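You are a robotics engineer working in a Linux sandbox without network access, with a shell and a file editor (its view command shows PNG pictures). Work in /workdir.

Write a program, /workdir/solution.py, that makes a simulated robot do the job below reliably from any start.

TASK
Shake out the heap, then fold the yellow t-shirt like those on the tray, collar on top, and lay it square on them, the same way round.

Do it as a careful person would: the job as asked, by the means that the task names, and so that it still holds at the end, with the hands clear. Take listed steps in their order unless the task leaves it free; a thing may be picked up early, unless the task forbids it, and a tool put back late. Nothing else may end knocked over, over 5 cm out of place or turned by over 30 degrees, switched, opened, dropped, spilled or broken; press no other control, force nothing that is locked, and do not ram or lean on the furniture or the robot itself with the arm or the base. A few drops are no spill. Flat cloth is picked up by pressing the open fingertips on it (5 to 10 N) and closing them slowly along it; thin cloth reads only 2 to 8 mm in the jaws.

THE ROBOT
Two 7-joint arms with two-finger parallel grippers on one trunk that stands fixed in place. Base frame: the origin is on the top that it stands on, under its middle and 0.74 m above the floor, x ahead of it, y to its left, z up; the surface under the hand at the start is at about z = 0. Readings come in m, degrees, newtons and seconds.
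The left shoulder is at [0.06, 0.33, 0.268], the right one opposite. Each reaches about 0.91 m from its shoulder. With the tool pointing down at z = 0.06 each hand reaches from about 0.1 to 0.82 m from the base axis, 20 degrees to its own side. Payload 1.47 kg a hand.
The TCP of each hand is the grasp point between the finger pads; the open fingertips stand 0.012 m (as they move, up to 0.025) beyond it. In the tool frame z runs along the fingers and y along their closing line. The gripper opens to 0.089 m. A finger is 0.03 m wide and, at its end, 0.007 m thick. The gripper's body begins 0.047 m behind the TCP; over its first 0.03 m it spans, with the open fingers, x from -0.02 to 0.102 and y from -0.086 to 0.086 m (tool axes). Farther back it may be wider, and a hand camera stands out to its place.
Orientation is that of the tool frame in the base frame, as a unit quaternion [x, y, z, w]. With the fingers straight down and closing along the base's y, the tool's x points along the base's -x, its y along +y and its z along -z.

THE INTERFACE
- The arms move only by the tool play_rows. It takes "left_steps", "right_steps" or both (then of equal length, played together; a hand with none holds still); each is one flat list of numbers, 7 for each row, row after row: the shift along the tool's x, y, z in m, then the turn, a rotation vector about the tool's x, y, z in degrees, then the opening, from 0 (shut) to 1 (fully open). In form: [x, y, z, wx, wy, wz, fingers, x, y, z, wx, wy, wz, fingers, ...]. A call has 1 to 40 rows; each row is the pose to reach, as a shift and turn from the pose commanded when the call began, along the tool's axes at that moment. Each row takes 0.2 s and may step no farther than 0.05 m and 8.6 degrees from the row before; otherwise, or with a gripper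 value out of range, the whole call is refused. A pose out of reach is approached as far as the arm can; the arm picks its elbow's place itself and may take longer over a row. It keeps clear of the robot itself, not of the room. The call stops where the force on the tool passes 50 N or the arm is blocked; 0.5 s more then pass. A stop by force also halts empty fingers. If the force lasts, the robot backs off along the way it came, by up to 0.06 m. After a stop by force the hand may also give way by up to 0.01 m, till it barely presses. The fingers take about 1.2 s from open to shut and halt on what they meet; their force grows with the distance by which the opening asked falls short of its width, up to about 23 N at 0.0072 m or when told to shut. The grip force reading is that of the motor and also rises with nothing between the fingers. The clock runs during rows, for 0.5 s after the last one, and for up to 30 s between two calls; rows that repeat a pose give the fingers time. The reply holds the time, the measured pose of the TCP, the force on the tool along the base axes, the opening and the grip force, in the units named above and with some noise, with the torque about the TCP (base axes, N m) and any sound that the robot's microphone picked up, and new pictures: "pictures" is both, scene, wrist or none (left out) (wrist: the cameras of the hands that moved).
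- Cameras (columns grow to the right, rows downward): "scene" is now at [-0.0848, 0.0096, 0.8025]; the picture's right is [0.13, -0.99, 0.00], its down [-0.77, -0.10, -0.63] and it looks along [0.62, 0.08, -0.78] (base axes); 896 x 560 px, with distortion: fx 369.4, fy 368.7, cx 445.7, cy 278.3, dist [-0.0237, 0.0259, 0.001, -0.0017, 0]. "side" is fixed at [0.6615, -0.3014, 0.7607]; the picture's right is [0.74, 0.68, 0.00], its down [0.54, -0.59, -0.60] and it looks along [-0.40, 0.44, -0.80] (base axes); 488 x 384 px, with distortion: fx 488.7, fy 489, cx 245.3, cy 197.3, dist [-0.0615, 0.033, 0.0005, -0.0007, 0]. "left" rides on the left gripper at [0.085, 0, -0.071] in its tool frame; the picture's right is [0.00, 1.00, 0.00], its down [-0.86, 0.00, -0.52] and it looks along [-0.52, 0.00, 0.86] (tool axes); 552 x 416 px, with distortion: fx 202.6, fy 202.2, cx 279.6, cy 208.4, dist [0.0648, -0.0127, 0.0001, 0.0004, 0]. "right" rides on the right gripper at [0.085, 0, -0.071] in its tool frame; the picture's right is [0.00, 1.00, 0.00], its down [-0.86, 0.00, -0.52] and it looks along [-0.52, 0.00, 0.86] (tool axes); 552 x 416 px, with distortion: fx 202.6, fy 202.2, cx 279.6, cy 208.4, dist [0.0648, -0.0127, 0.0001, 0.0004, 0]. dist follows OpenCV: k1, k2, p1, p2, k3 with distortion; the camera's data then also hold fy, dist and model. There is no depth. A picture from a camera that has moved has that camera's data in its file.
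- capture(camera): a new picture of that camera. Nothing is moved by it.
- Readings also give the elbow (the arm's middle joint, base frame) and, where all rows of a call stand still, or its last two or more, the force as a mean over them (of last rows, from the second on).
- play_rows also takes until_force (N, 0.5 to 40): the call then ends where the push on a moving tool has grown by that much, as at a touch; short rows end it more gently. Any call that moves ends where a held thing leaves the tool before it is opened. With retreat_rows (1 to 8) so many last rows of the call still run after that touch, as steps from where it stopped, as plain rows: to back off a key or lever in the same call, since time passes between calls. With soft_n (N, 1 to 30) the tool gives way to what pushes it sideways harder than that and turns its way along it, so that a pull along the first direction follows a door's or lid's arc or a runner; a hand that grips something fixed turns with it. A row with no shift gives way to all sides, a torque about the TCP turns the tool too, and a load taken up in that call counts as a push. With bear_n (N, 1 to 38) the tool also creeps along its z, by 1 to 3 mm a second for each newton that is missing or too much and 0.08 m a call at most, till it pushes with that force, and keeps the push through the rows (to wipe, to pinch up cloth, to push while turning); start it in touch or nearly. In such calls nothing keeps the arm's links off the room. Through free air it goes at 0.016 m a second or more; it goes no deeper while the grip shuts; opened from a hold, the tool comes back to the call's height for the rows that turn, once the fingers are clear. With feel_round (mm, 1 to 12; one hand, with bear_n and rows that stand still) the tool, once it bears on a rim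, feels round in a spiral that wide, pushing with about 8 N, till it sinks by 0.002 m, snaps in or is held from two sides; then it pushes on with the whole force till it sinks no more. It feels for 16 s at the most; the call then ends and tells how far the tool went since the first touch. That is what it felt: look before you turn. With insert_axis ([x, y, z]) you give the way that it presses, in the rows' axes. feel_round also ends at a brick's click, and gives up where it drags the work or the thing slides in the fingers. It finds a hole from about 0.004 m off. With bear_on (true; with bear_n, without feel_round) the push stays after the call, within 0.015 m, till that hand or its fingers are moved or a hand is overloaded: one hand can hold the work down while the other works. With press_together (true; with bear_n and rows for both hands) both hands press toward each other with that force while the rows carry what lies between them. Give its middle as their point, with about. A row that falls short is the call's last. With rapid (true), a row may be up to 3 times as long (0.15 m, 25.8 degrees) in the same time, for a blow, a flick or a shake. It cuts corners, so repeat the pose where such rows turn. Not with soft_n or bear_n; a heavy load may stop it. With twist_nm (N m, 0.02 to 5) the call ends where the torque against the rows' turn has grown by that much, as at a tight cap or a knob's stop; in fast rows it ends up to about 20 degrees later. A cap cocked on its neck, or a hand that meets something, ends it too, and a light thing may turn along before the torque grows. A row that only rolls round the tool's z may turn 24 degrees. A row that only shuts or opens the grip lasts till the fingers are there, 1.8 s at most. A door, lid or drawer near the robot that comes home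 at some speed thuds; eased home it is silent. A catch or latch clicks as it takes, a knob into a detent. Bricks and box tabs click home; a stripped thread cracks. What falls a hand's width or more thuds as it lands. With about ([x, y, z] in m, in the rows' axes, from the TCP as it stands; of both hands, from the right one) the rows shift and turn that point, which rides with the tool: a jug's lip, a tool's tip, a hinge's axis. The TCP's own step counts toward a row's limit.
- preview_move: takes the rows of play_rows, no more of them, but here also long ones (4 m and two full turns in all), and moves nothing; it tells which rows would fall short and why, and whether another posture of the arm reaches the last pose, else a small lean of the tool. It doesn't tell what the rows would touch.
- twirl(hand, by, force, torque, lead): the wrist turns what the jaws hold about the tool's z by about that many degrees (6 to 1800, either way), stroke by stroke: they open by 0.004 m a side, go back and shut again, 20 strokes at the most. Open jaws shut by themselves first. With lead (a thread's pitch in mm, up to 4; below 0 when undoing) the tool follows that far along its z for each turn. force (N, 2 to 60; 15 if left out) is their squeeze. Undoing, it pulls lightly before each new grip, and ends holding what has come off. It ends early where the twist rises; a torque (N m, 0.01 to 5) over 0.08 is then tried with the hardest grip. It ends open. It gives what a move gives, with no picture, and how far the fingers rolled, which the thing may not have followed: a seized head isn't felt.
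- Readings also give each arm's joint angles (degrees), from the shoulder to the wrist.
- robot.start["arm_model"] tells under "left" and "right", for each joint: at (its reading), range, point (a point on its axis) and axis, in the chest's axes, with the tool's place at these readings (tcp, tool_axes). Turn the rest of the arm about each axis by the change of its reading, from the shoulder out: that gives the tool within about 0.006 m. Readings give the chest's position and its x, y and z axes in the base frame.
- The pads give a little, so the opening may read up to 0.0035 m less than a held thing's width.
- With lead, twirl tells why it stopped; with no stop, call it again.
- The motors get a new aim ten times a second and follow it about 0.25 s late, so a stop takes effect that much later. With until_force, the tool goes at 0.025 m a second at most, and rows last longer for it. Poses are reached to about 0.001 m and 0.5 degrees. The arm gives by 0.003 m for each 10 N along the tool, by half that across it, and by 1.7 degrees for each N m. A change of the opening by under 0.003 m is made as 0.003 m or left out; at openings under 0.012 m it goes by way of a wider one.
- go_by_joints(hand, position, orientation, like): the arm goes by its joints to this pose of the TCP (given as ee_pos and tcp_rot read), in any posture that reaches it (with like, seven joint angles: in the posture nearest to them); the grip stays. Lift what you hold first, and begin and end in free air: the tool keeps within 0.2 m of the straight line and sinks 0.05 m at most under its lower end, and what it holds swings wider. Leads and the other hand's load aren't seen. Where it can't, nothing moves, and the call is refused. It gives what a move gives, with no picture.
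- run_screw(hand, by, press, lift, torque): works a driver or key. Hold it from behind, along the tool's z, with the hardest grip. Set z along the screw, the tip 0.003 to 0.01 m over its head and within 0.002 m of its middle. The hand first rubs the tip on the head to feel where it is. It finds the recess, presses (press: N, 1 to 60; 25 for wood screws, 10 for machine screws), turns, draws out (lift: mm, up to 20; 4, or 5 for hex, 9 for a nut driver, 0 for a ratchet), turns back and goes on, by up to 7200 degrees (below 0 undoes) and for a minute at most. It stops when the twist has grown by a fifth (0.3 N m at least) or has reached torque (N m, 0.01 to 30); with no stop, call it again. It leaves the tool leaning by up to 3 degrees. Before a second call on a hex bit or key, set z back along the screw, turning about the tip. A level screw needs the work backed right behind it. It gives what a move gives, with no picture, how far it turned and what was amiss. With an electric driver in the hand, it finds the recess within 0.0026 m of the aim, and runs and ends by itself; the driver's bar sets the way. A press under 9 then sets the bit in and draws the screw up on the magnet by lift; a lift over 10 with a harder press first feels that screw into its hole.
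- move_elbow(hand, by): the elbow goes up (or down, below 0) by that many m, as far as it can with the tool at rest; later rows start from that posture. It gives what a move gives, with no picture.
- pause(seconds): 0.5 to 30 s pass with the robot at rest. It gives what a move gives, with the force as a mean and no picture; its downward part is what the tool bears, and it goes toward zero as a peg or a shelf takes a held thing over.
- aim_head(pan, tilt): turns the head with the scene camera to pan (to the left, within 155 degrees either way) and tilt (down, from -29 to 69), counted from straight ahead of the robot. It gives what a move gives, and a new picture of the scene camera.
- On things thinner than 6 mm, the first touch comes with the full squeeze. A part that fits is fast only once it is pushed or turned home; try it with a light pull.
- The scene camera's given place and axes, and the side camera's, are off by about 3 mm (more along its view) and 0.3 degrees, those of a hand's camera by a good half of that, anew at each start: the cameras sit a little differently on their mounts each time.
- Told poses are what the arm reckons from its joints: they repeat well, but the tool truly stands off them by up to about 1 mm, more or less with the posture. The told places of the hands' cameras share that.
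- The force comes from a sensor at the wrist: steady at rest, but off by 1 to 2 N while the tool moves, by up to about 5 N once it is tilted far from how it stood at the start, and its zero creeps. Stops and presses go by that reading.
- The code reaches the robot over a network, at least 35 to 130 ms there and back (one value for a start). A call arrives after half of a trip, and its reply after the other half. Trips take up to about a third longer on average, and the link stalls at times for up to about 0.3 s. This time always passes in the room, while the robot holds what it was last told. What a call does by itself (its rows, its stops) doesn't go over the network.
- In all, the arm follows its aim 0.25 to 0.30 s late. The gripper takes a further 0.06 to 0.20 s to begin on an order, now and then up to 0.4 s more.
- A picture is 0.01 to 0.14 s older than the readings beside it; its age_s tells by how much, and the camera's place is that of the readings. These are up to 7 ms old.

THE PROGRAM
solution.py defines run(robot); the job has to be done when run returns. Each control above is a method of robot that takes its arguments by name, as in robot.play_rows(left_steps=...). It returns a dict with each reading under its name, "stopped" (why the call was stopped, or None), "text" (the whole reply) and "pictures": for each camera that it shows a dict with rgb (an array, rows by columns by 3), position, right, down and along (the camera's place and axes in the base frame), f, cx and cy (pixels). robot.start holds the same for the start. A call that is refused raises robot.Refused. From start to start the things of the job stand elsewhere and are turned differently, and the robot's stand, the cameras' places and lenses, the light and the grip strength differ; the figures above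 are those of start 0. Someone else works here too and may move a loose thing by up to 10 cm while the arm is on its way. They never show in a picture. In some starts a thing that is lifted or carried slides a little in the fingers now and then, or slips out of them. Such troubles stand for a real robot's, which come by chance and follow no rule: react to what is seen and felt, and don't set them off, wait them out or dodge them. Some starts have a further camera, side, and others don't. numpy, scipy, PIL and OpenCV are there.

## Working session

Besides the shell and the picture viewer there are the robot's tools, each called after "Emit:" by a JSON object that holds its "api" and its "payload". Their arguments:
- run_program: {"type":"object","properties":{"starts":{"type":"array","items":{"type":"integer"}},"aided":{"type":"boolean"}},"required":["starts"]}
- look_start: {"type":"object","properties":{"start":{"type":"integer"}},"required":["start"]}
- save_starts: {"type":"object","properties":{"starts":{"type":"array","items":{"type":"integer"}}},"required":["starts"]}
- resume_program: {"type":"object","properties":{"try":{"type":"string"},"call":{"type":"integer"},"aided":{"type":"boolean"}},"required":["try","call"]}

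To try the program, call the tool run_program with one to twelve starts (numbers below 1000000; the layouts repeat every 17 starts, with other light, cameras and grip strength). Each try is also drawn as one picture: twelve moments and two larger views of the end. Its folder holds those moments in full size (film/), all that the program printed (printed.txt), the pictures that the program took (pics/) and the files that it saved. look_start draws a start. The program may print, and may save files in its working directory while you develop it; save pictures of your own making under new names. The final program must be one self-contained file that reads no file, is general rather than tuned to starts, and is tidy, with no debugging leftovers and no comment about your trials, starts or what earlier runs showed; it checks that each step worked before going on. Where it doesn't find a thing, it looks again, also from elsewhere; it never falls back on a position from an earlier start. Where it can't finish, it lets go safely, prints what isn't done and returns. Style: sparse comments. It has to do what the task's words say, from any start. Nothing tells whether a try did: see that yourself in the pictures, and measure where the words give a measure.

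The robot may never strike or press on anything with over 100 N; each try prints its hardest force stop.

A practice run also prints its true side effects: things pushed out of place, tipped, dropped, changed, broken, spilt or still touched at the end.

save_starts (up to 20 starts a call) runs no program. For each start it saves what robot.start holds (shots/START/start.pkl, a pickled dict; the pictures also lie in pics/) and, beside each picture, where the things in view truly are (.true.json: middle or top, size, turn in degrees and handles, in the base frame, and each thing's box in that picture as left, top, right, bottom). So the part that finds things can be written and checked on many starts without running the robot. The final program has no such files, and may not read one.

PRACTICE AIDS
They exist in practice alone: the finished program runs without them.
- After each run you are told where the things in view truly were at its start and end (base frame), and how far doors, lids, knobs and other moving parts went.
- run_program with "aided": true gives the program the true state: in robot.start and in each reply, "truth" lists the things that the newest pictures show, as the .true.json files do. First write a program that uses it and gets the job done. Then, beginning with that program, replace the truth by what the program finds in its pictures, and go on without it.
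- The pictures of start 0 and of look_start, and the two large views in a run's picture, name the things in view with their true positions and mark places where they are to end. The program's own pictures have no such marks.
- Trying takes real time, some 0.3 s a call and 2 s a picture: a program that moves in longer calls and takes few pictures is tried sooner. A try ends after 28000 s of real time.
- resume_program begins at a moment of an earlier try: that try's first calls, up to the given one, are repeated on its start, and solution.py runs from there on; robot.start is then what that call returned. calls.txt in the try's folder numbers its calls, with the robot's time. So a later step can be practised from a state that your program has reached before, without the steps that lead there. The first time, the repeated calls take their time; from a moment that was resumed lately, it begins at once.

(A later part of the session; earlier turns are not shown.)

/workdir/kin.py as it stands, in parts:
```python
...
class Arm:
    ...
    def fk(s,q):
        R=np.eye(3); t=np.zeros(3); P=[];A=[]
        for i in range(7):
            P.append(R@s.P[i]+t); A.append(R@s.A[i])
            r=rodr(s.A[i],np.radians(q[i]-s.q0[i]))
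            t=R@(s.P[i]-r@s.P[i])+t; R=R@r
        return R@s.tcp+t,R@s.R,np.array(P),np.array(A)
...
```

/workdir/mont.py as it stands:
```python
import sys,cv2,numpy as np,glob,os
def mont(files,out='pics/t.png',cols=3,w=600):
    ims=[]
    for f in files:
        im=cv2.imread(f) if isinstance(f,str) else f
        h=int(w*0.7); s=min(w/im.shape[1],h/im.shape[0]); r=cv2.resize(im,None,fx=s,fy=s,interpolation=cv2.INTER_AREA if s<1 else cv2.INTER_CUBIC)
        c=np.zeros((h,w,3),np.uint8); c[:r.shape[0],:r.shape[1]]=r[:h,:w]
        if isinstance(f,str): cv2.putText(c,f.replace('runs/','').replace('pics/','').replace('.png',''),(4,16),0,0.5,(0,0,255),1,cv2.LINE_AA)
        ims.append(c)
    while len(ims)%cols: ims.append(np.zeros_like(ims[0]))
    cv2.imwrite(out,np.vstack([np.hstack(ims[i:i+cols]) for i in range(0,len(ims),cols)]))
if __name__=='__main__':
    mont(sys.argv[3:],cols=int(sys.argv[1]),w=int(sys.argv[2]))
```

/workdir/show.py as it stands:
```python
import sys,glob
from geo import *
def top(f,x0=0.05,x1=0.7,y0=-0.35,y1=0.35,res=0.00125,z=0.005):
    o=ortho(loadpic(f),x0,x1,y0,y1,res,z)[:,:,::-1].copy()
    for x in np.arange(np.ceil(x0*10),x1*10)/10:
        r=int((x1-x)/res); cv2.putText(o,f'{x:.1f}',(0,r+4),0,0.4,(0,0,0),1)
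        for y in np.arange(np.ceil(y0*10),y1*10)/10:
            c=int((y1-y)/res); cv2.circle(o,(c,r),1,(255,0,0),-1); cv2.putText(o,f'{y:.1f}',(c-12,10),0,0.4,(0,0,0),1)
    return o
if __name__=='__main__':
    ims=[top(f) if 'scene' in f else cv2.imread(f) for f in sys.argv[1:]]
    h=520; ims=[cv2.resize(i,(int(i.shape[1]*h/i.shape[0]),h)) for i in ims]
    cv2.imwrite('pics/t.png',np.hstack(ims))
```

Emit:
{"api": "run_program", "payload": {"starts": [1,18,35,52], "aided": true}}

```text
start 1: the program crashed; ended at 25 s after 12 calls; force stops 0; side effects: tee tray was pushed out of place; picture: runs/019_start1/film.png
truly, at the start (base frame, m): yellow t-shirt middle [0.571, -0.273, 0.038], its own corners (two of the hem, then the upper outer ends) [[0.651, -0.302, 0.002], [0.561, -0.299, 0.002], [0.576, -0.172, 0.001], [0.611, -0.359, 0.001]], the middle of its top edge [0.497, -0.195, 0.001], 17% lying open; folded yellow t-shirt middle [0.137, -0.548, 0.039], turned -87.0 degrees; folded yellow t-shirt middle [0.147, -0.541, 0.018], turned -89.0 degrees
truly, at the end (base frame, m): yellow t-shirt middle [0.571, -0.273, 0.038], its own corners (two of the hem, then the upper outer ends) [[0.651, -0.302, 0.002], [0.561, -0.299, 0.002], [0.576, -0.172, 0.001], [0.611, -0.359, 0.001]], the middle of its top edge [0.497, -0.195, 0.001], 17% lying open; folded yellow t-shirt middle [0.322, -0.311, 0.039], turned -1.0 degrees; folded yellow t-shirt middle [0.32, -0.302, 0.018], turned -4.0 degrees; cream parts tray middle [0.319, -0.305, 0.006], turned -3.0 degrees
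short

start 18: the program ran to its end; ended at 25 s after 12 calls; force stops 0; side effects: tee tray was pushed out of place; picture: runs/019_start18/film.png
truly, at the start (base frame, m): yellow t-shirt middle [0.571, -0.273, 0.038], its own corners (two of the hem, then the upper outer ends) [[0.651, -0.302, 0.002], [0.561, -0.299, 0.002], [0.576, -0.172, 0.001], [0.611, -0.359, 0.001]], the middle of its top edge [0.497, -0.195, 0.001], 17% lying open; tea towel middle [0.684, -0.399, 0.635], its own corners [[0.69, -0.611, 0.483], [0.699, -0.195, 0.475], [0.674, -0.193, 0.481], [0.667, -0.595, 0.47]], 6% lying open
truly, at the end (base frame, m): yellow t-shirt middle [0.571, -0.273, 0.038], its own corners (two of the hem, then the upper outer ends) [[0.651, -0.302, 0.002], [0.561, -0.299, 0.002], [0.576, -0.172, 0.001], [0.611, -0.359, 0.001]], the middle of its top edge [0.497, -0.195, 0.001], 17% lying open; folded yellow t-shirt middle [0.317, -0.306, 0.039], turned 2.0 degrees; folded yellow t-shirt middle [0.321, -0.299, 0.018], turned -4.0 degrees; cream parts tray middle [0.32, -0.302, 0.006], turned -3.0 degrees

start 35: the program ran to its end; ended at 28 s after 12 calls; force stops 0; side effects: tee tray was pushed out of place; picture: runs/019_start35/film.png
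truly, at the start (base frame, m): yellow t-shirt middle [0.571, -0.274, 0.038], its own corners (two of the hem, then the upper outer ends) [[0.651, -0.303, 0.002], [0.561, -0.299, 0.002], [0.576, -0.172, 0.001], [0.611, -0.359, 0.001]], the middle of its top edge [0.497, -0.195, 0.001], 17% lying open; folded yellow t-shirt middle [0.136, -0.548, 0.039], turned -87.0 degrees; folded yellow t-shirt middle [0.147, -0.541, 0.018], turned -89.0 degrees; tea towel middle [0.684, -0.399, 0.635], its own corners [[0.69, -0.611, 0.483], [0.699, -0.195, 0.475], [0.674, -0.193, 0.481], [0.667, -0.595, 0.47]], 6% lying open; cream parts tray middle [0.142, -0.545, 0.006], turned -88.0 degrees
truly, at the end (base frame, m): yellow t-shirt middle [0.571, -0.274, 0.038], its own corners (two of the hem, then the upper outer ends) [[0.651, -0.303, 0.002], [0.561, -0.299, 0.002], [0.576, -0.172, 0.001], [0.611, -0.359, 0.001]], the middle of its top edge [0.497, -0.195, 0.001], 17% lying open; folded yellow t-shirt middle [0.324, -0.311, 0.039], turned -2.0 degrees; folded yellow t-shirt middle [0.322, -0.302, 0.018], turned -5.0 degrees; cream parts tray middle [0.321, -0.306, 0.006], turned -3.0 degrees

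start 52: the program ran to its end; ended at 26 s after 12 calls; force stops 1, the hardest at 50 N; side effects: fete pile was pushed out of place; picture: runs/019_start52/film.png
truly, at the start (base frame, m): yellow t-shirt middle [0.571, -0.274, 0.038], its own corners (two of the hem, then the upper outer ends) [[0.651, -0.303, 0.002], [0.561, -0.299, 0.002], [0.576, -0.172, 0.001], [0.611, -0.359, 0.001]], the middle of its top edge [0.497, -0.195, 0.001], 17% lying open; tea towel middle [0.684, -0.399, 0.635], its own corners [[0.69, -0.611, 0.483], [0.699, -0.195, 0.475], [0.674, -0.193, 0.481], [0.667, -0.595, 0.47]], 6% lying open; folded yellow t-shirt middle [0.136, -0.548, 0.039], turned -87.0 degrees; folded yellow t-shirt middle [0.147, -0.541, 0.018], turned -89.0 degrees; cream parts tray middle [0.142, -0.545, 0.006], turned -88.0 degrees
truly, at the end (base frame, m): yellow t-shirt middle [0.571, -0.274, 0.038], its own corners (two of the hem, then the upper outer ends) [[0.651, -0.303, 0.002], [0.561, -0.299, 0.002], [0.576, -0.172, 0.001], [0.611, -0.359, 0.001]], the middle of its top edge [0.497, -0.195, 0.001], 17% lying open; folded yellow t-shirt middle [0.242, -0.317, 0.022], turned -4.0 degrees; folded yellow t-shirt middle [0.152, -0.54, 0.018], turned -89.0 degrees; cream parts tray middle [0.142, -0.545, 0.006], turned -88.0 degrees
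```

```bash
cd /workdir && cut -c1-170 runs/019_start1/log.txt; echo; grep -v folded runs/019_start18/log.txt | cut -c1-170 | grep -E "want|tray|w=|touch" | sed 's/q=.*//' ; ls runs/019_start18/pics | grep png | tr '\n' ' '; python3 mont.py 3 500 runs/019_start1/pics/{003_right,005_right,005_scene}.png runs/019_start18/pics/{003_right,005_right,010_scene}.png 2>&1 | tail -1
```

```text
  jump right [-68. -37.   0. 146.   0.  71. -28.] [-65.7, -36.9, -2.0, 145.8, -1.0, 71.1, -27.0] 3.4 None
    folded yellow t-shirt [0.137, -0.548, 0.039] -87.0
    folded yellow t-shirt [0.147, -0.541, 0.018] -89.0
    cream parts tray [0.142, -0.545, 0.006] -88.0
  right t=6.3 real=9 p=[0.2971, -0.5402, 0.0424] err=0.001/0 F=[-0.5, 0.1, 0.2] w=0.0216 q=[-74, 6, 39, 145, -21, 49, 70] 
  right t=7.8 real=11 p=[0.2968, -0.5398, 0.0288] err=0.011/0 F=[-0.7, 0.5, 1.4] w=0.0216 q=[-74, 9, 38, 146, -24, 47, 72] stopped in row 1 (right hand): the force on the
touch 0.006276725136372629
  right t=9.8 real=15 p=[0.2969, -0.5393, 0.0299] err=0.001/0 F=[-0.3, 0.2, -0.1] w=0.0048 q=[-74, 8, 38, 146, -24, 46, 72] 
  right t=11.6 real=19 p=[0.3736, -0.5402, 0.0298] err=0.004/1 F=[-5.8, 1.2, 5.2] w=0.0048 q=[-65, 20, 36, 131, -28, 55, 80] 
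want [ 0.222 -0.545] 2.0 torque [-0.38, 0.06, -0.11] 26.6
    folded yellow t-shirt [0.222, -0.541, 0.018] -90.0
    cream parts tray [0.218, -0.544, 0.006] -88.0
    folded yellow t-shirt [0.213, -0.547, 0.039] -87.0
  right t=13.0 real=23 p=[0.3814, -0.5951, 0.03] err=0.006/0 F=[-1.8, 8.8, 7.7] w=0.0048 q=[-68, 25, 34, 124, -30, 57, 76] 
want [ 0.222 -0.605] 2.0 torque [-0.13, 0.04, -0.34] 27.0
    folded yellow t-shirt [0.23, -0.596, 0.018] -90.0
    cream parts tray [0.226, -0.599, 0.006] -88.0
    folded yellow t-shirt [0.221, -0.602, 0.039] -87.0
  right t=15.0 real=28 p=[0.3667, -0.5532, 0.03] err=0.006/1 F=[2.3, -2.5, 5.1] w=0.0052 q=[-67, 17, 38, 135, -35, 50, 67] 
want [ 0.222 -0.605] 22.0 torque [-0.23, -0.13, -0.74] 27.1
    folded yellow t-shirt [0.225, -0.6, 0.018] -71.0
    cream parts tray [0.221, -0.607, 0.006] -70.0
    folded yellow t-shirt [0.216, -0.611, 0.039] -69.0
  right t=18.0 real=33 p=[0.4111, -0.3826, 0.0299] err=0.006/1 F=[-2.9, -5.6, 9.4] w=0.0048 q=[-53, 17, 52, 140, -40, 50, 68] 
want [ 0.322 -0.505] 52.0 torque [-0.31, 0.03, -0.25] 26.8
    folded yellow t-shirt [0.314, -0.502, 0.018] -39.0
    cream parts tray [0.316, -0.506, 0.006] -37.0
    folded yellow t-shirt [0.315, -0.512, 0.039] -36.0
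  right t=22.0 real=40 p=[0.327, -0.1502, 0.0304] err=0.003/1 F=[-0.3, -3.5, 2.5] w=0.0048 q=[-29, 18, 69, 145, -40, 51, 76] 
want [ 0.322 -0.305] 87.0 torque [-0.18, -0.17, -0.15] 27.1
    folded yellow t-shirt [0.32, -0.302, 0.018] -4.0
    cream parts tray [0.319, -0.305, 0.006] -3.0
    folded yellow t-shirt [0.322, -0.311, 0.039] -1.0
  right t=23.6 real=42 p=[0.3269, -0.1502, 0.0304] err=0.000/0 F=[0.2, 0.7, 0.0] w=0.022 q=[-29, 17, 69, 145, -40, 51, 76] 
  right t=25.0 real=45 p=[0.3297, -0.1487, 0.1503] err=0.204/20 F=[0.4, 0.8, -0.2] w=0.022 q=[-69, 25, 116, 139, -35, 74, 71] 

    cream parts tray [0.142, -0.545, 0.006] -88.0
  right t=6.3 real=9 p=[-0.0141, -0.5508, 0.0431] err=0.001/0 F=[0.0, -0.1, 0.3] w=0.0224 
  right t=7.8 real=11 p=[-0.0126, -0.5502, 0.0293] err=0.012/0 F=[0.3, 1.6, 2.1] w=0.022 
touch 0.0067176710923391655
  right t=9.8 real=14 p=[-0.0132, -0.5514, 0.0302] err=0.001/0 F=[0.3, 0.4, 3.5] w=0.0048 
  right t=11.6 real=19 p=[0.065, -0.5517, 0.0301] err=0.002/1 F=[-3.5, -0.4, 3.2] w=0.0048 
want [ 0.222 -0.545] 2.0 torque [-0.06, 0.1, -0.28] 26.8
    cream parts tray [0.22, -0.547, 0.006] -88.0
  right t=13.0 real=22 p=[0.0699, -0.6064, 0.0304] err=0.005/1 F=[-0.6, 8.9, 12.2] w=0.0048 
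want [ 0.222 -0.605] 2.0 torque [0.0, -0.07, 0.45] 26.7
    cream parts tray [0.225, -0.596, 0.006] -87.0
  right t=15.0 real=26 p=[0.0753, -0.6652, 0.0303] err=0.004/3 F=[-0.8, 4.5, 12.0] w=0.0055 
want [ 0.222 -0.605] 22.0 torque [0.37, 0.14, -0.74] 27.0
    cream parts tray [0.223, -0.616, 0.006] -72.0
  right t=17.8 real=31 p=[0.2242, -0.6279, 0.0305] err=0.002/1 F=[-6.6, -2.5, 9.3] w=0.0048 
want [ 0.322 -0.505] 52.0 torque [-0.12, 0.02, -0.35] 26.9
    cream parts tray [0.319, -0.505, 0.006] -38.0
  right t=21.0 real=37 p=[0.3132, -0.4579, 0.0306] err=0.002/1 F=[-2.5, -6.6, 7.9] w=0.0048 
want [ 0.322 -0.305] 87.0 torque [-0.1, 0.25, -0.3] 26.7
    cream parts tray [0.32, -0.303, 0.006] -3.0
  right t=22.6 real=39 p=[0.3131, -0.4579, 0.0306] err=0.000/0 F=[0.0, -0.1, 0.0] w=0.022 
  right t=25.0 real=43 p=[0.3481, -0.303, 0.2782] err=0.005/1 F=[0.1, -0.3, 0.1] w=0.0889 
    cream parts tray [0.32, -0.302, 0.006] -3.0
000_left.png 000_right.png 000_scene.png 000_side.png 002_right.png 003_right.png 003_scene.png 004_right.png 005_right.png 005_scene.png 006_right.png 007_right.png 008_right.png 010_right.png 011_right.png 014_right.png 014_scene.png AttributeError: 'NoneType' object has no attribute 'shape'
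```

```bash
cd /workdir && cat kin.py; cut -c1-260 runs/019_start1/calls.txt | head -20
```

```text
import numpy as np,pickle
from scipy.spatial.transform import Rotation as Rot
def rodr(a,t):
    K=np.array([[0,-a[2],a[1]],[a[2],0,-a[0]],[-a[1],a[0],0]])
    return np.eye(3)+np.sin(t)*K+(1-np.cos(t))*K@K
class Arm:
    def __init__(s,m,chest=(0,0,0.268)):
        s.q0=np.array(m['at']); s.rng=np.array(m['range']); s.P=np.array(m['point'])+chest; s.A=np.array(m['axis']); s.A/=np.linalg.norm(s.A,axis=1)[:,None]
        s.tcp=np.array(m['tcp'])+chest; s.R=Rot.from_matrix(np.array(m['tool_axes']).T).as_matrix()
    def fk(s,q):
        R=np.eye(3); t=np.zeros(3); P=[];A=[]
        for i in range(7):
            P.append(R@s.P[i]+t); A.append(R@s.A[i])
            r=rodr(s.A[i],np.radians(q[i]-s.q0[i]))
            t=R@(s.P[i]-r@s.P[i])+t; R=R@r
        return R@s.tcp+t,R@s.R,np.array(P),np.array(A)
if __name__=='__main__':
    np.set_printoptions(precision=4,suppress=True)
    d=pickle.load(open('shots/0/start.pkl','rb'))
    for h in ('left','right'):
        a=Arm(d['arm_model'][h])
        for q in ([0]*7,[0,0,0,90,0,90,0],[0,20,0,120,0,50,0]):
            print(h,q,*a.fk(q),sep='\n')
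1 3.4 s go_by_joints
2 3.5 s capture
3 6.3 s play_rows
4 7.8 s play_rows
5 9.8 s play_rows
6 11.6 s play_rows
7 13.0 s play_rows
8 15.0 s play_rows
9 18.0 s play_rows
10 22.0 s play_rows
11 23.6 s play_rows
12 25.0 s play_rows
```

```bash
cd /workdir && cat > t_ctl.py <<'E'
import re,glob,numpy as np,pickle,sys
from kin import *
d=pickle.load(open('shots/1/start.pkl','rb')); A={h:Arm(d['arm_model'][h]) for h in ('left','right')}
def step(a,q,p,R,W=None):
    for _ in range(3):
        t,M,P,X=a.fk(q); J=np.vstack([np.cross(X,t-P).T,X.T]); e=np.r_[p-t,Rot.from_matrix(R@M.T).as_rotvec()]
        Wi=np.eye(7) if W is None else np.diag(W)
        q=q+np.degrees(Wi@J.T@np.linalg.solve(J@Wi@J.T+1e-6*np.eye(6),e))
    return q
def sim(a,q0,q1,W=None):
    p0,R0,_,_=a.fk(q0); p1,R1,_,_=a.fk(q1); rv=Rot.from_matrix(R0.T@R1).as_rotvec(); q=q0
    for f in np.linspace(0,1,30)[1:]: q=step(a,q,p0+f*(p1-p0),R0@Rot.from_rotvec(f*rv).as_matrix(),W)
    return q
for f in sys.argv[1:]:
    last={}
    for l in open(f):
        m=re.match(r'\s+(left|right) t=.*q=(\[.*?\])',l)
        if not m: continue
        h=m[1]; q=np.array(eval(m[2]),float)
        if h in last and abs(q-last[h]).max()>8: print(h[0],last[h].astype(int),'->',q.astype(int),'err',(sim(A[h],last[h],q)-q).round().astype(int))
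        last[h]=q
E
python3 t_ctl.py runs/019_start1/log.txt runs/019_start18/log.txt runs/016_start103/log.txt | head -50
```

```text
r [-74   8  38 146 -24  46  72] -> [-65  20  36 131 -28  55  80] err [-1  0  1  0 -1  0  1]
r [-68  25  34 124 -30  57  76] -> [-67  17  38 135 -35  50  67] err [-1  0  1  0  0  0  0]
r [-67  17  38 135 -35  50  67] -> [-53  17  52 140 -40  50  68] err [ 1  0 -1  0  1  0  0]
r [-53  17  52 140 -40  50  68] -> [-29  18  69 145 -40  51  76] err [0 0 0 0 0 0 0]
r [-29  17  69 145 -40  51  76] -> [-69  25 116 139 -35  74  71] err [-1 -1  1  0  0  0  0]
r [-76 -16 -49 168   8  34 -42] -> [-70 -22 -38 176  11  28 -28] err [0 0 0 0 0 0 0]
r [-70 -22 -38 176  11  28 -28] -> [-53  -9 -46 164  28  30 -37] err [-1  0  1  0  0  0  0]
r [-53  -9 -46 164  28  30 -37] -> [-49   8 -46 148  37  42 -55] err [-1  0  1  0  0  0  0]
r [-49   8 -46 148  37  42 -55] -> [-36   8 -32 146  32  42 -57] err [ 1  0 -1  0  0  0  0]
r [-36   8 -32 146  32  42 -57] -> [-19  -2 -17 157  26  38 -56] err [0 0 0 0 0 0 0]
r [-19  -2 -16 157  26  38 -56] -> [-15 -40  15 142  11  77  -7] err [ 3  0 -2  0 -1  0  1]
l [  51   13    0  139    0   28 -130] -> [  54    8    6   98   -1   74 -120] err [ 2  0 -2  0  0  0  0]
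r [ 37  31   1 110  -1  39  38] -> [ 28   0  -3 107   0  73  26] err [ 1  0 -1  0  0  0  0]
l [  54    8    6   98   -1   74 -120] -> [  42   -2   -4  157    0   25 -142] err [ 1  0 -2  0  0  0  0]
r [ 28   0  -3 107   0  73  26] -> [43 43  4 86 -4 51 49] err [ 0  0 -1  0  1  0  0]
l [  42   -2   -4  157    0   25 -142] -> [ -3 -56   9 138   7  98 -12] err [0 0 0 0 0 0 0]
r [43 43  4 86 -4 50 49] -> [ 22 -49 -17 134 -13  94  17] err [-2  0  1  0  1  0 -1]
l [ -3 -56   9 138   7  98 -12] -> [-11  13  41 142 -17  30  44] err [-1  0  1  0  0  0  0]
l [-10  15  39 141 -20  28  46] -> [-18  -5  43 146   6  39  21] err [-1  0  1  0  0  0  0]
l [-18  -5  43 146   6  39  21] -> [-25 -12  25 152   8  39  -7] err [-2  0  2  0  1  0  0]
l [-25 -12  25 152   8  39  -7] -> [-30   0  22 154  -1  26  -7] err [0 0 0 0 0 0 0]
l [-30   0  22 154  -1  26  -7] -> [-16 -59  15 138  13 100 -20] err [ 3  1 -1  0 -1  0  2]
```

```bash
cd /workdir && sed -n 1,200p runs/005_start1/solution.py | cut -c1-220 | tail -45; ls runs/005_start1 runs/005_start1/pics | grep -v json | tr '\n' ' '; grep truth runs/005_start1/log.txt | cut -c1-200
```

```text
        if kind==0: w+=[both(c,d,z-0.13,step=0.14),both(c,d,z,step=0.14)]
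        else: w+=[both(c+[0.07,0],d,z,step=0.145),both(c-[0.07,0],d,z,step=0.145)]
    w+=[both(c,d,z,step=0.145)]
    b.go(*w,rapid=True,hold=3,pictures='scene'); b.shirt()
def lay2(b,x0,x1,d,L):
    b.go(both(np.array([x0,0]),d,L+0.06),both(np.array([x0+0.25*(x1-x0),0]),d,L-0.04),both(np.array([x1,0]),d,0.04),step=0.04)
    b.go({h:dict(g=0.6) for h in H})
    b.go({h:dict(p=b.pos[h]+[0,0,0.1]) for h in H},{h:park(h) for h in H})
def run(robot):
    b=Bot(robot); t=b.shirt(); k=startno()//17
    c=np.array(t['centre'])
    for h in H: jump(b,h,PARK[h],rad(h,PARK[h]))
    robot.aim_head(pan=0,tilt=60)
    h='right'
    b.go({h:dict(p=[c[0]-0.02,c[1],0.18],r=near_roll(h,c,45))},{h:dict(p=[c[0]-0.02,c[1],0.085])})
    b.move(h,g=0)
    W=np.array([0.4,0.25]); E=np.array([0.4,-0.12]); U=np.array([0.36,0.0])
    b.go({h:dict(p=b.pos[h]+[0,0,0.2])},{h:dict(p=[*U,0.5],r=rad(h,U))},{h:dict(p=[0.4,0.15,0.4],r=rad(h,W))},{h:dict(p=[0.4,0.02,0.17])},{h:dict(p=[0.4,-0.2,0.05],r=rad(h,E))})
    b.move(h,g=1)
    b.go({h:dict(p=b.pos[h]+[0,0,0.15])},{h:park(h)})
    P=look(b,'o0',np.array([0.4,0])); t=b.shirt(); m=P.mean(0)
    cs=np.array(t['own_corners'])[:,:2]
    pair=sorted([cs[2],cs[3]],key=lambda p:-p[1])
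    w=[0.35,0.6][k%2]; off=[0,90][(k//2)%2]
    pinch2(b,{h:(p-0.015*unit(p-m),ang(p-m)+off) for h,p in zip(H,pair)},w=w,pics='both')
    b.go({h:dict(p=b.pos[h]+[0,0,0.15]) for h in H},both(U,0.46,0.52))
    shake2(b,U,0.46,0.52,(k//4)%2)
    lay2(b,0.62,0.2,0.46,0.4)
    P=look(b,'o1',np.array([0.4,0])); t=b.shirt(); m=P.mean(0)
    cs=np.array(t['own_corners'])[:,:2]; nk=np.array(t['neck'][:2])
    if k%3==0:
        pair=sorted([cs[0],cs[1]],key=lambda p:-p[1]); d=0.29; L=0.45
        T={h:(p-0.02*unit(p-m),ang(p-m)+off) for h,p in zip(H,pair)}
    else:
        pair=sorted([cs[2],cs[3]],key=lambda p:-p[1]); L=0.45
        T={}
        for h,p in zip(H,pair):
            y=nk[1]+0.125*np.sign(p[1]-nk[1]); Q=P[abs(P[:,1]-y)<0.005]
            T[h]=(np.array([Q[:,0].min()+0.012,y]),off)
        d=0.25
    pinch2(b,T,w=w,pics='both')
    b.go({h:dict(p=b.pos[h]+[0,0,0.15]) for h in H},both(U,d,0.55))
    shake2(b,U,d,0.55,(k//4)%2)
    lay2(b,0.14,0.62,d,L)
    P=look(b,'o2',np.array([0.4,0]))
runs/005_start1: calls.txt film film.png log.txt o0.png o1.png o2.png pics printed.txt solution.py  runs/005_start1/pics: 000_left.png 000_right.png 000_scene.png 000_side.png 004_scene.png 012_scene.png 014_left.png 014_right.png 014_scene.png 016_scene.png 020_scene.png 022_left.png 022_right.png 022_scene.png 024_scene.png 030_scene.png    truth [[0.651, -0.302, 0.002], [0.561, -0.299, 0.002], [0.576, -0.172, 0.001], [0.611, -0.359, 0.001]] neck [0.497, -0.195, 0.001] open 0.17 top 0.135
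   truth [[0.351, -0.002, 0.002], [0.434, -0.08, 0.027], [0.314, -0.099, 0.001], [0.481, -0.014, 0.002]] neck [0.336, -0.192, 0.001] open 0.21 top 0.076
   truth [[0.351, -0.002, 0.002], [0.434, -0.08, 0.027], [0.314, -0.099, 0.001], [0.481, -0.014, 0.002]] neck [0.336, -0.192, 0.001] open 0.21 top 0.076
   truth [[0.306, 0.225, 0.238], [0.328, 0.256, 0.064], [0.395, 0.182, 0.049], [0.391, 0.275, 0.458]] neck [0.321, 0.279, 0.254] open 0.11 top 0.505
   truth [[0.557, 0.221, 0.002], [0.585, 0.253, 0.001], [0.642, 0.17, 0.001], [0.633, 0.284, 0.034]] neck [0.592, 0.283, 0.025] open 0.16 top 0.106
   truth [[0.557, 0.221, 0.002], [0.585, 0.253, 0.001], [0.642, 0.17, 0.001], [0.633, 0.284, 0.034]] neck [0.592, 0.283, 0.025] open 0.16 top 0.106
   truth [[0.557, 0.221, 0.002], [0.585, 0.253, 0.001], [0.642, 0.17, 0.001], [0.633, 0.284, 0.034]] neck [0.592, 0.283, 0.025] open 0.16 top 0.106
   truth [[0.557, 0.219, 0.002], [0.586, 0.25, 0.001], [0.663, 0.166, 0.001], [0.633, 0.283, 0.034]] neck [0.593, 0.28, 0.023] open 0.17 top 0.103
```

```bash
cd /workdir && cat runs/016_start103/solution.py | cut -c1-240; sed -n '64,80p' runs/016_start103/calls.txt | tr '\n' ';'; grep truth runs/016_start103/log.txt | cut -c1-200; python3 show.py runs/016_start103/pics/100_scene.png runs/016_start103/pics/107_scene.png
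```

```text
import sys; sys.path.insert(0,'/workdir')
from lib import *
def at(y,z,dx=0,**kw): return {'left':dict(p=[0.325-dx,y,z]),'right':dict(p=[0.49+dx,y,z]),**kw}
def run(robot):
    b=Bot(robot)
    jump(b,'right',[0.49,0.005,0.15],tool(0))
    jump(b,'left',[0.28,0.05,0.15],tool(180))
    w=at(0.005,0.12)
    for h in H: w[h]['g']=0.45
    b.go(w,at(0.005,0.033))
    squeeze(b)
    b.go(at(-0.04,0.15,0.003),at(-0.12,0.29,0.003),hold=3,pictures='scene'); b.shirt(); robot.capture(camera='side')
    b.go(at(-0.12,0.26,0.003),at(-0.06,0.235,0.003),at(0.03,0.16,0.003),at(0.10,0.08,0.003),at(0.125,0.04,0.003),step=0.03); robot.capture(camera='side')
    letgo(b,g=0.3)
    P=look(b,'o1',np.array([0.4,0])); t=b.shirt()
    robot.capture(camera='side')
    p=np.array([0.407,P[:,1].max()-0.03]); h='left'
    b.go({h:dict(p=[*p,0.12],r=tool(0),g=0.6)},{h:dict(p=[*p,0.037])})
    squeeze(b,[h])
    b.go({h:dict(p=[*(p+[0,0.05]),0.1])},step=0.025); robot.capture(camera='side')
    b.go({h:dict(p=[*(p+[0,0.22]),0.1])},step=0.025,pictures='scene'); robot.capture(camera='side')
    b.go({h:dict(p=[*(p+[0,0.26]),0.04])},step=0.025)
    letgo(b,[h])
    P=look(b,'o2',np.array([0.4,0.2]))
64 172.8 s capture;65 174.9 s go_by_joints;66 178.4 s go_by_joints;67 180.0 s play_rows;68 187.0 s play_rows;69 189.6 s play_rows;70 189.6 s capture;71 193.2 s play_rows;72 193.2 s capture;73 194.5 s play_rows;74 199.9 s play_rows;75 199.9 s capture;76 200.0 s capture;77 202.6 s play_rows;78 205.6 s play_rows;79 207.0 s play_rows;80 207.1 s capture;   truth [[0.512, -0.114, 0.039], [0.336, -0.118, 0.04], [0.386, -0.101, 0.104], [0.41, -0.145, 0.118]] neck [0.391, -0.151, 0.038] open 0.1 top 0.275
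   truth [[0.524, -0.071, 0.009], [0.332, -0.077, 0.004], [0.385, -0.016, 0.005], [0.411, -0.021, 0.018]] neck [0.391, -0.097, 0.002] open 0.31 top 0.039
   truth [[0.524, -0.071, 0.009], [0.332, -0.077, 0.004], [0.385, -0.016, 0.005], [0.411, -0.021, 0.018]] neck [0.391, -0.097, 0.002] open 0.31 top 0.039
   truth [[0.519, 0.199, 0.012], [0.33, 0.193, 0.005], [0.384, 0.259, 0.005], [0.409, 0.253, 0.018]] neck [0.391, 0.178, 0.002] open 0.3 top 0.037
```

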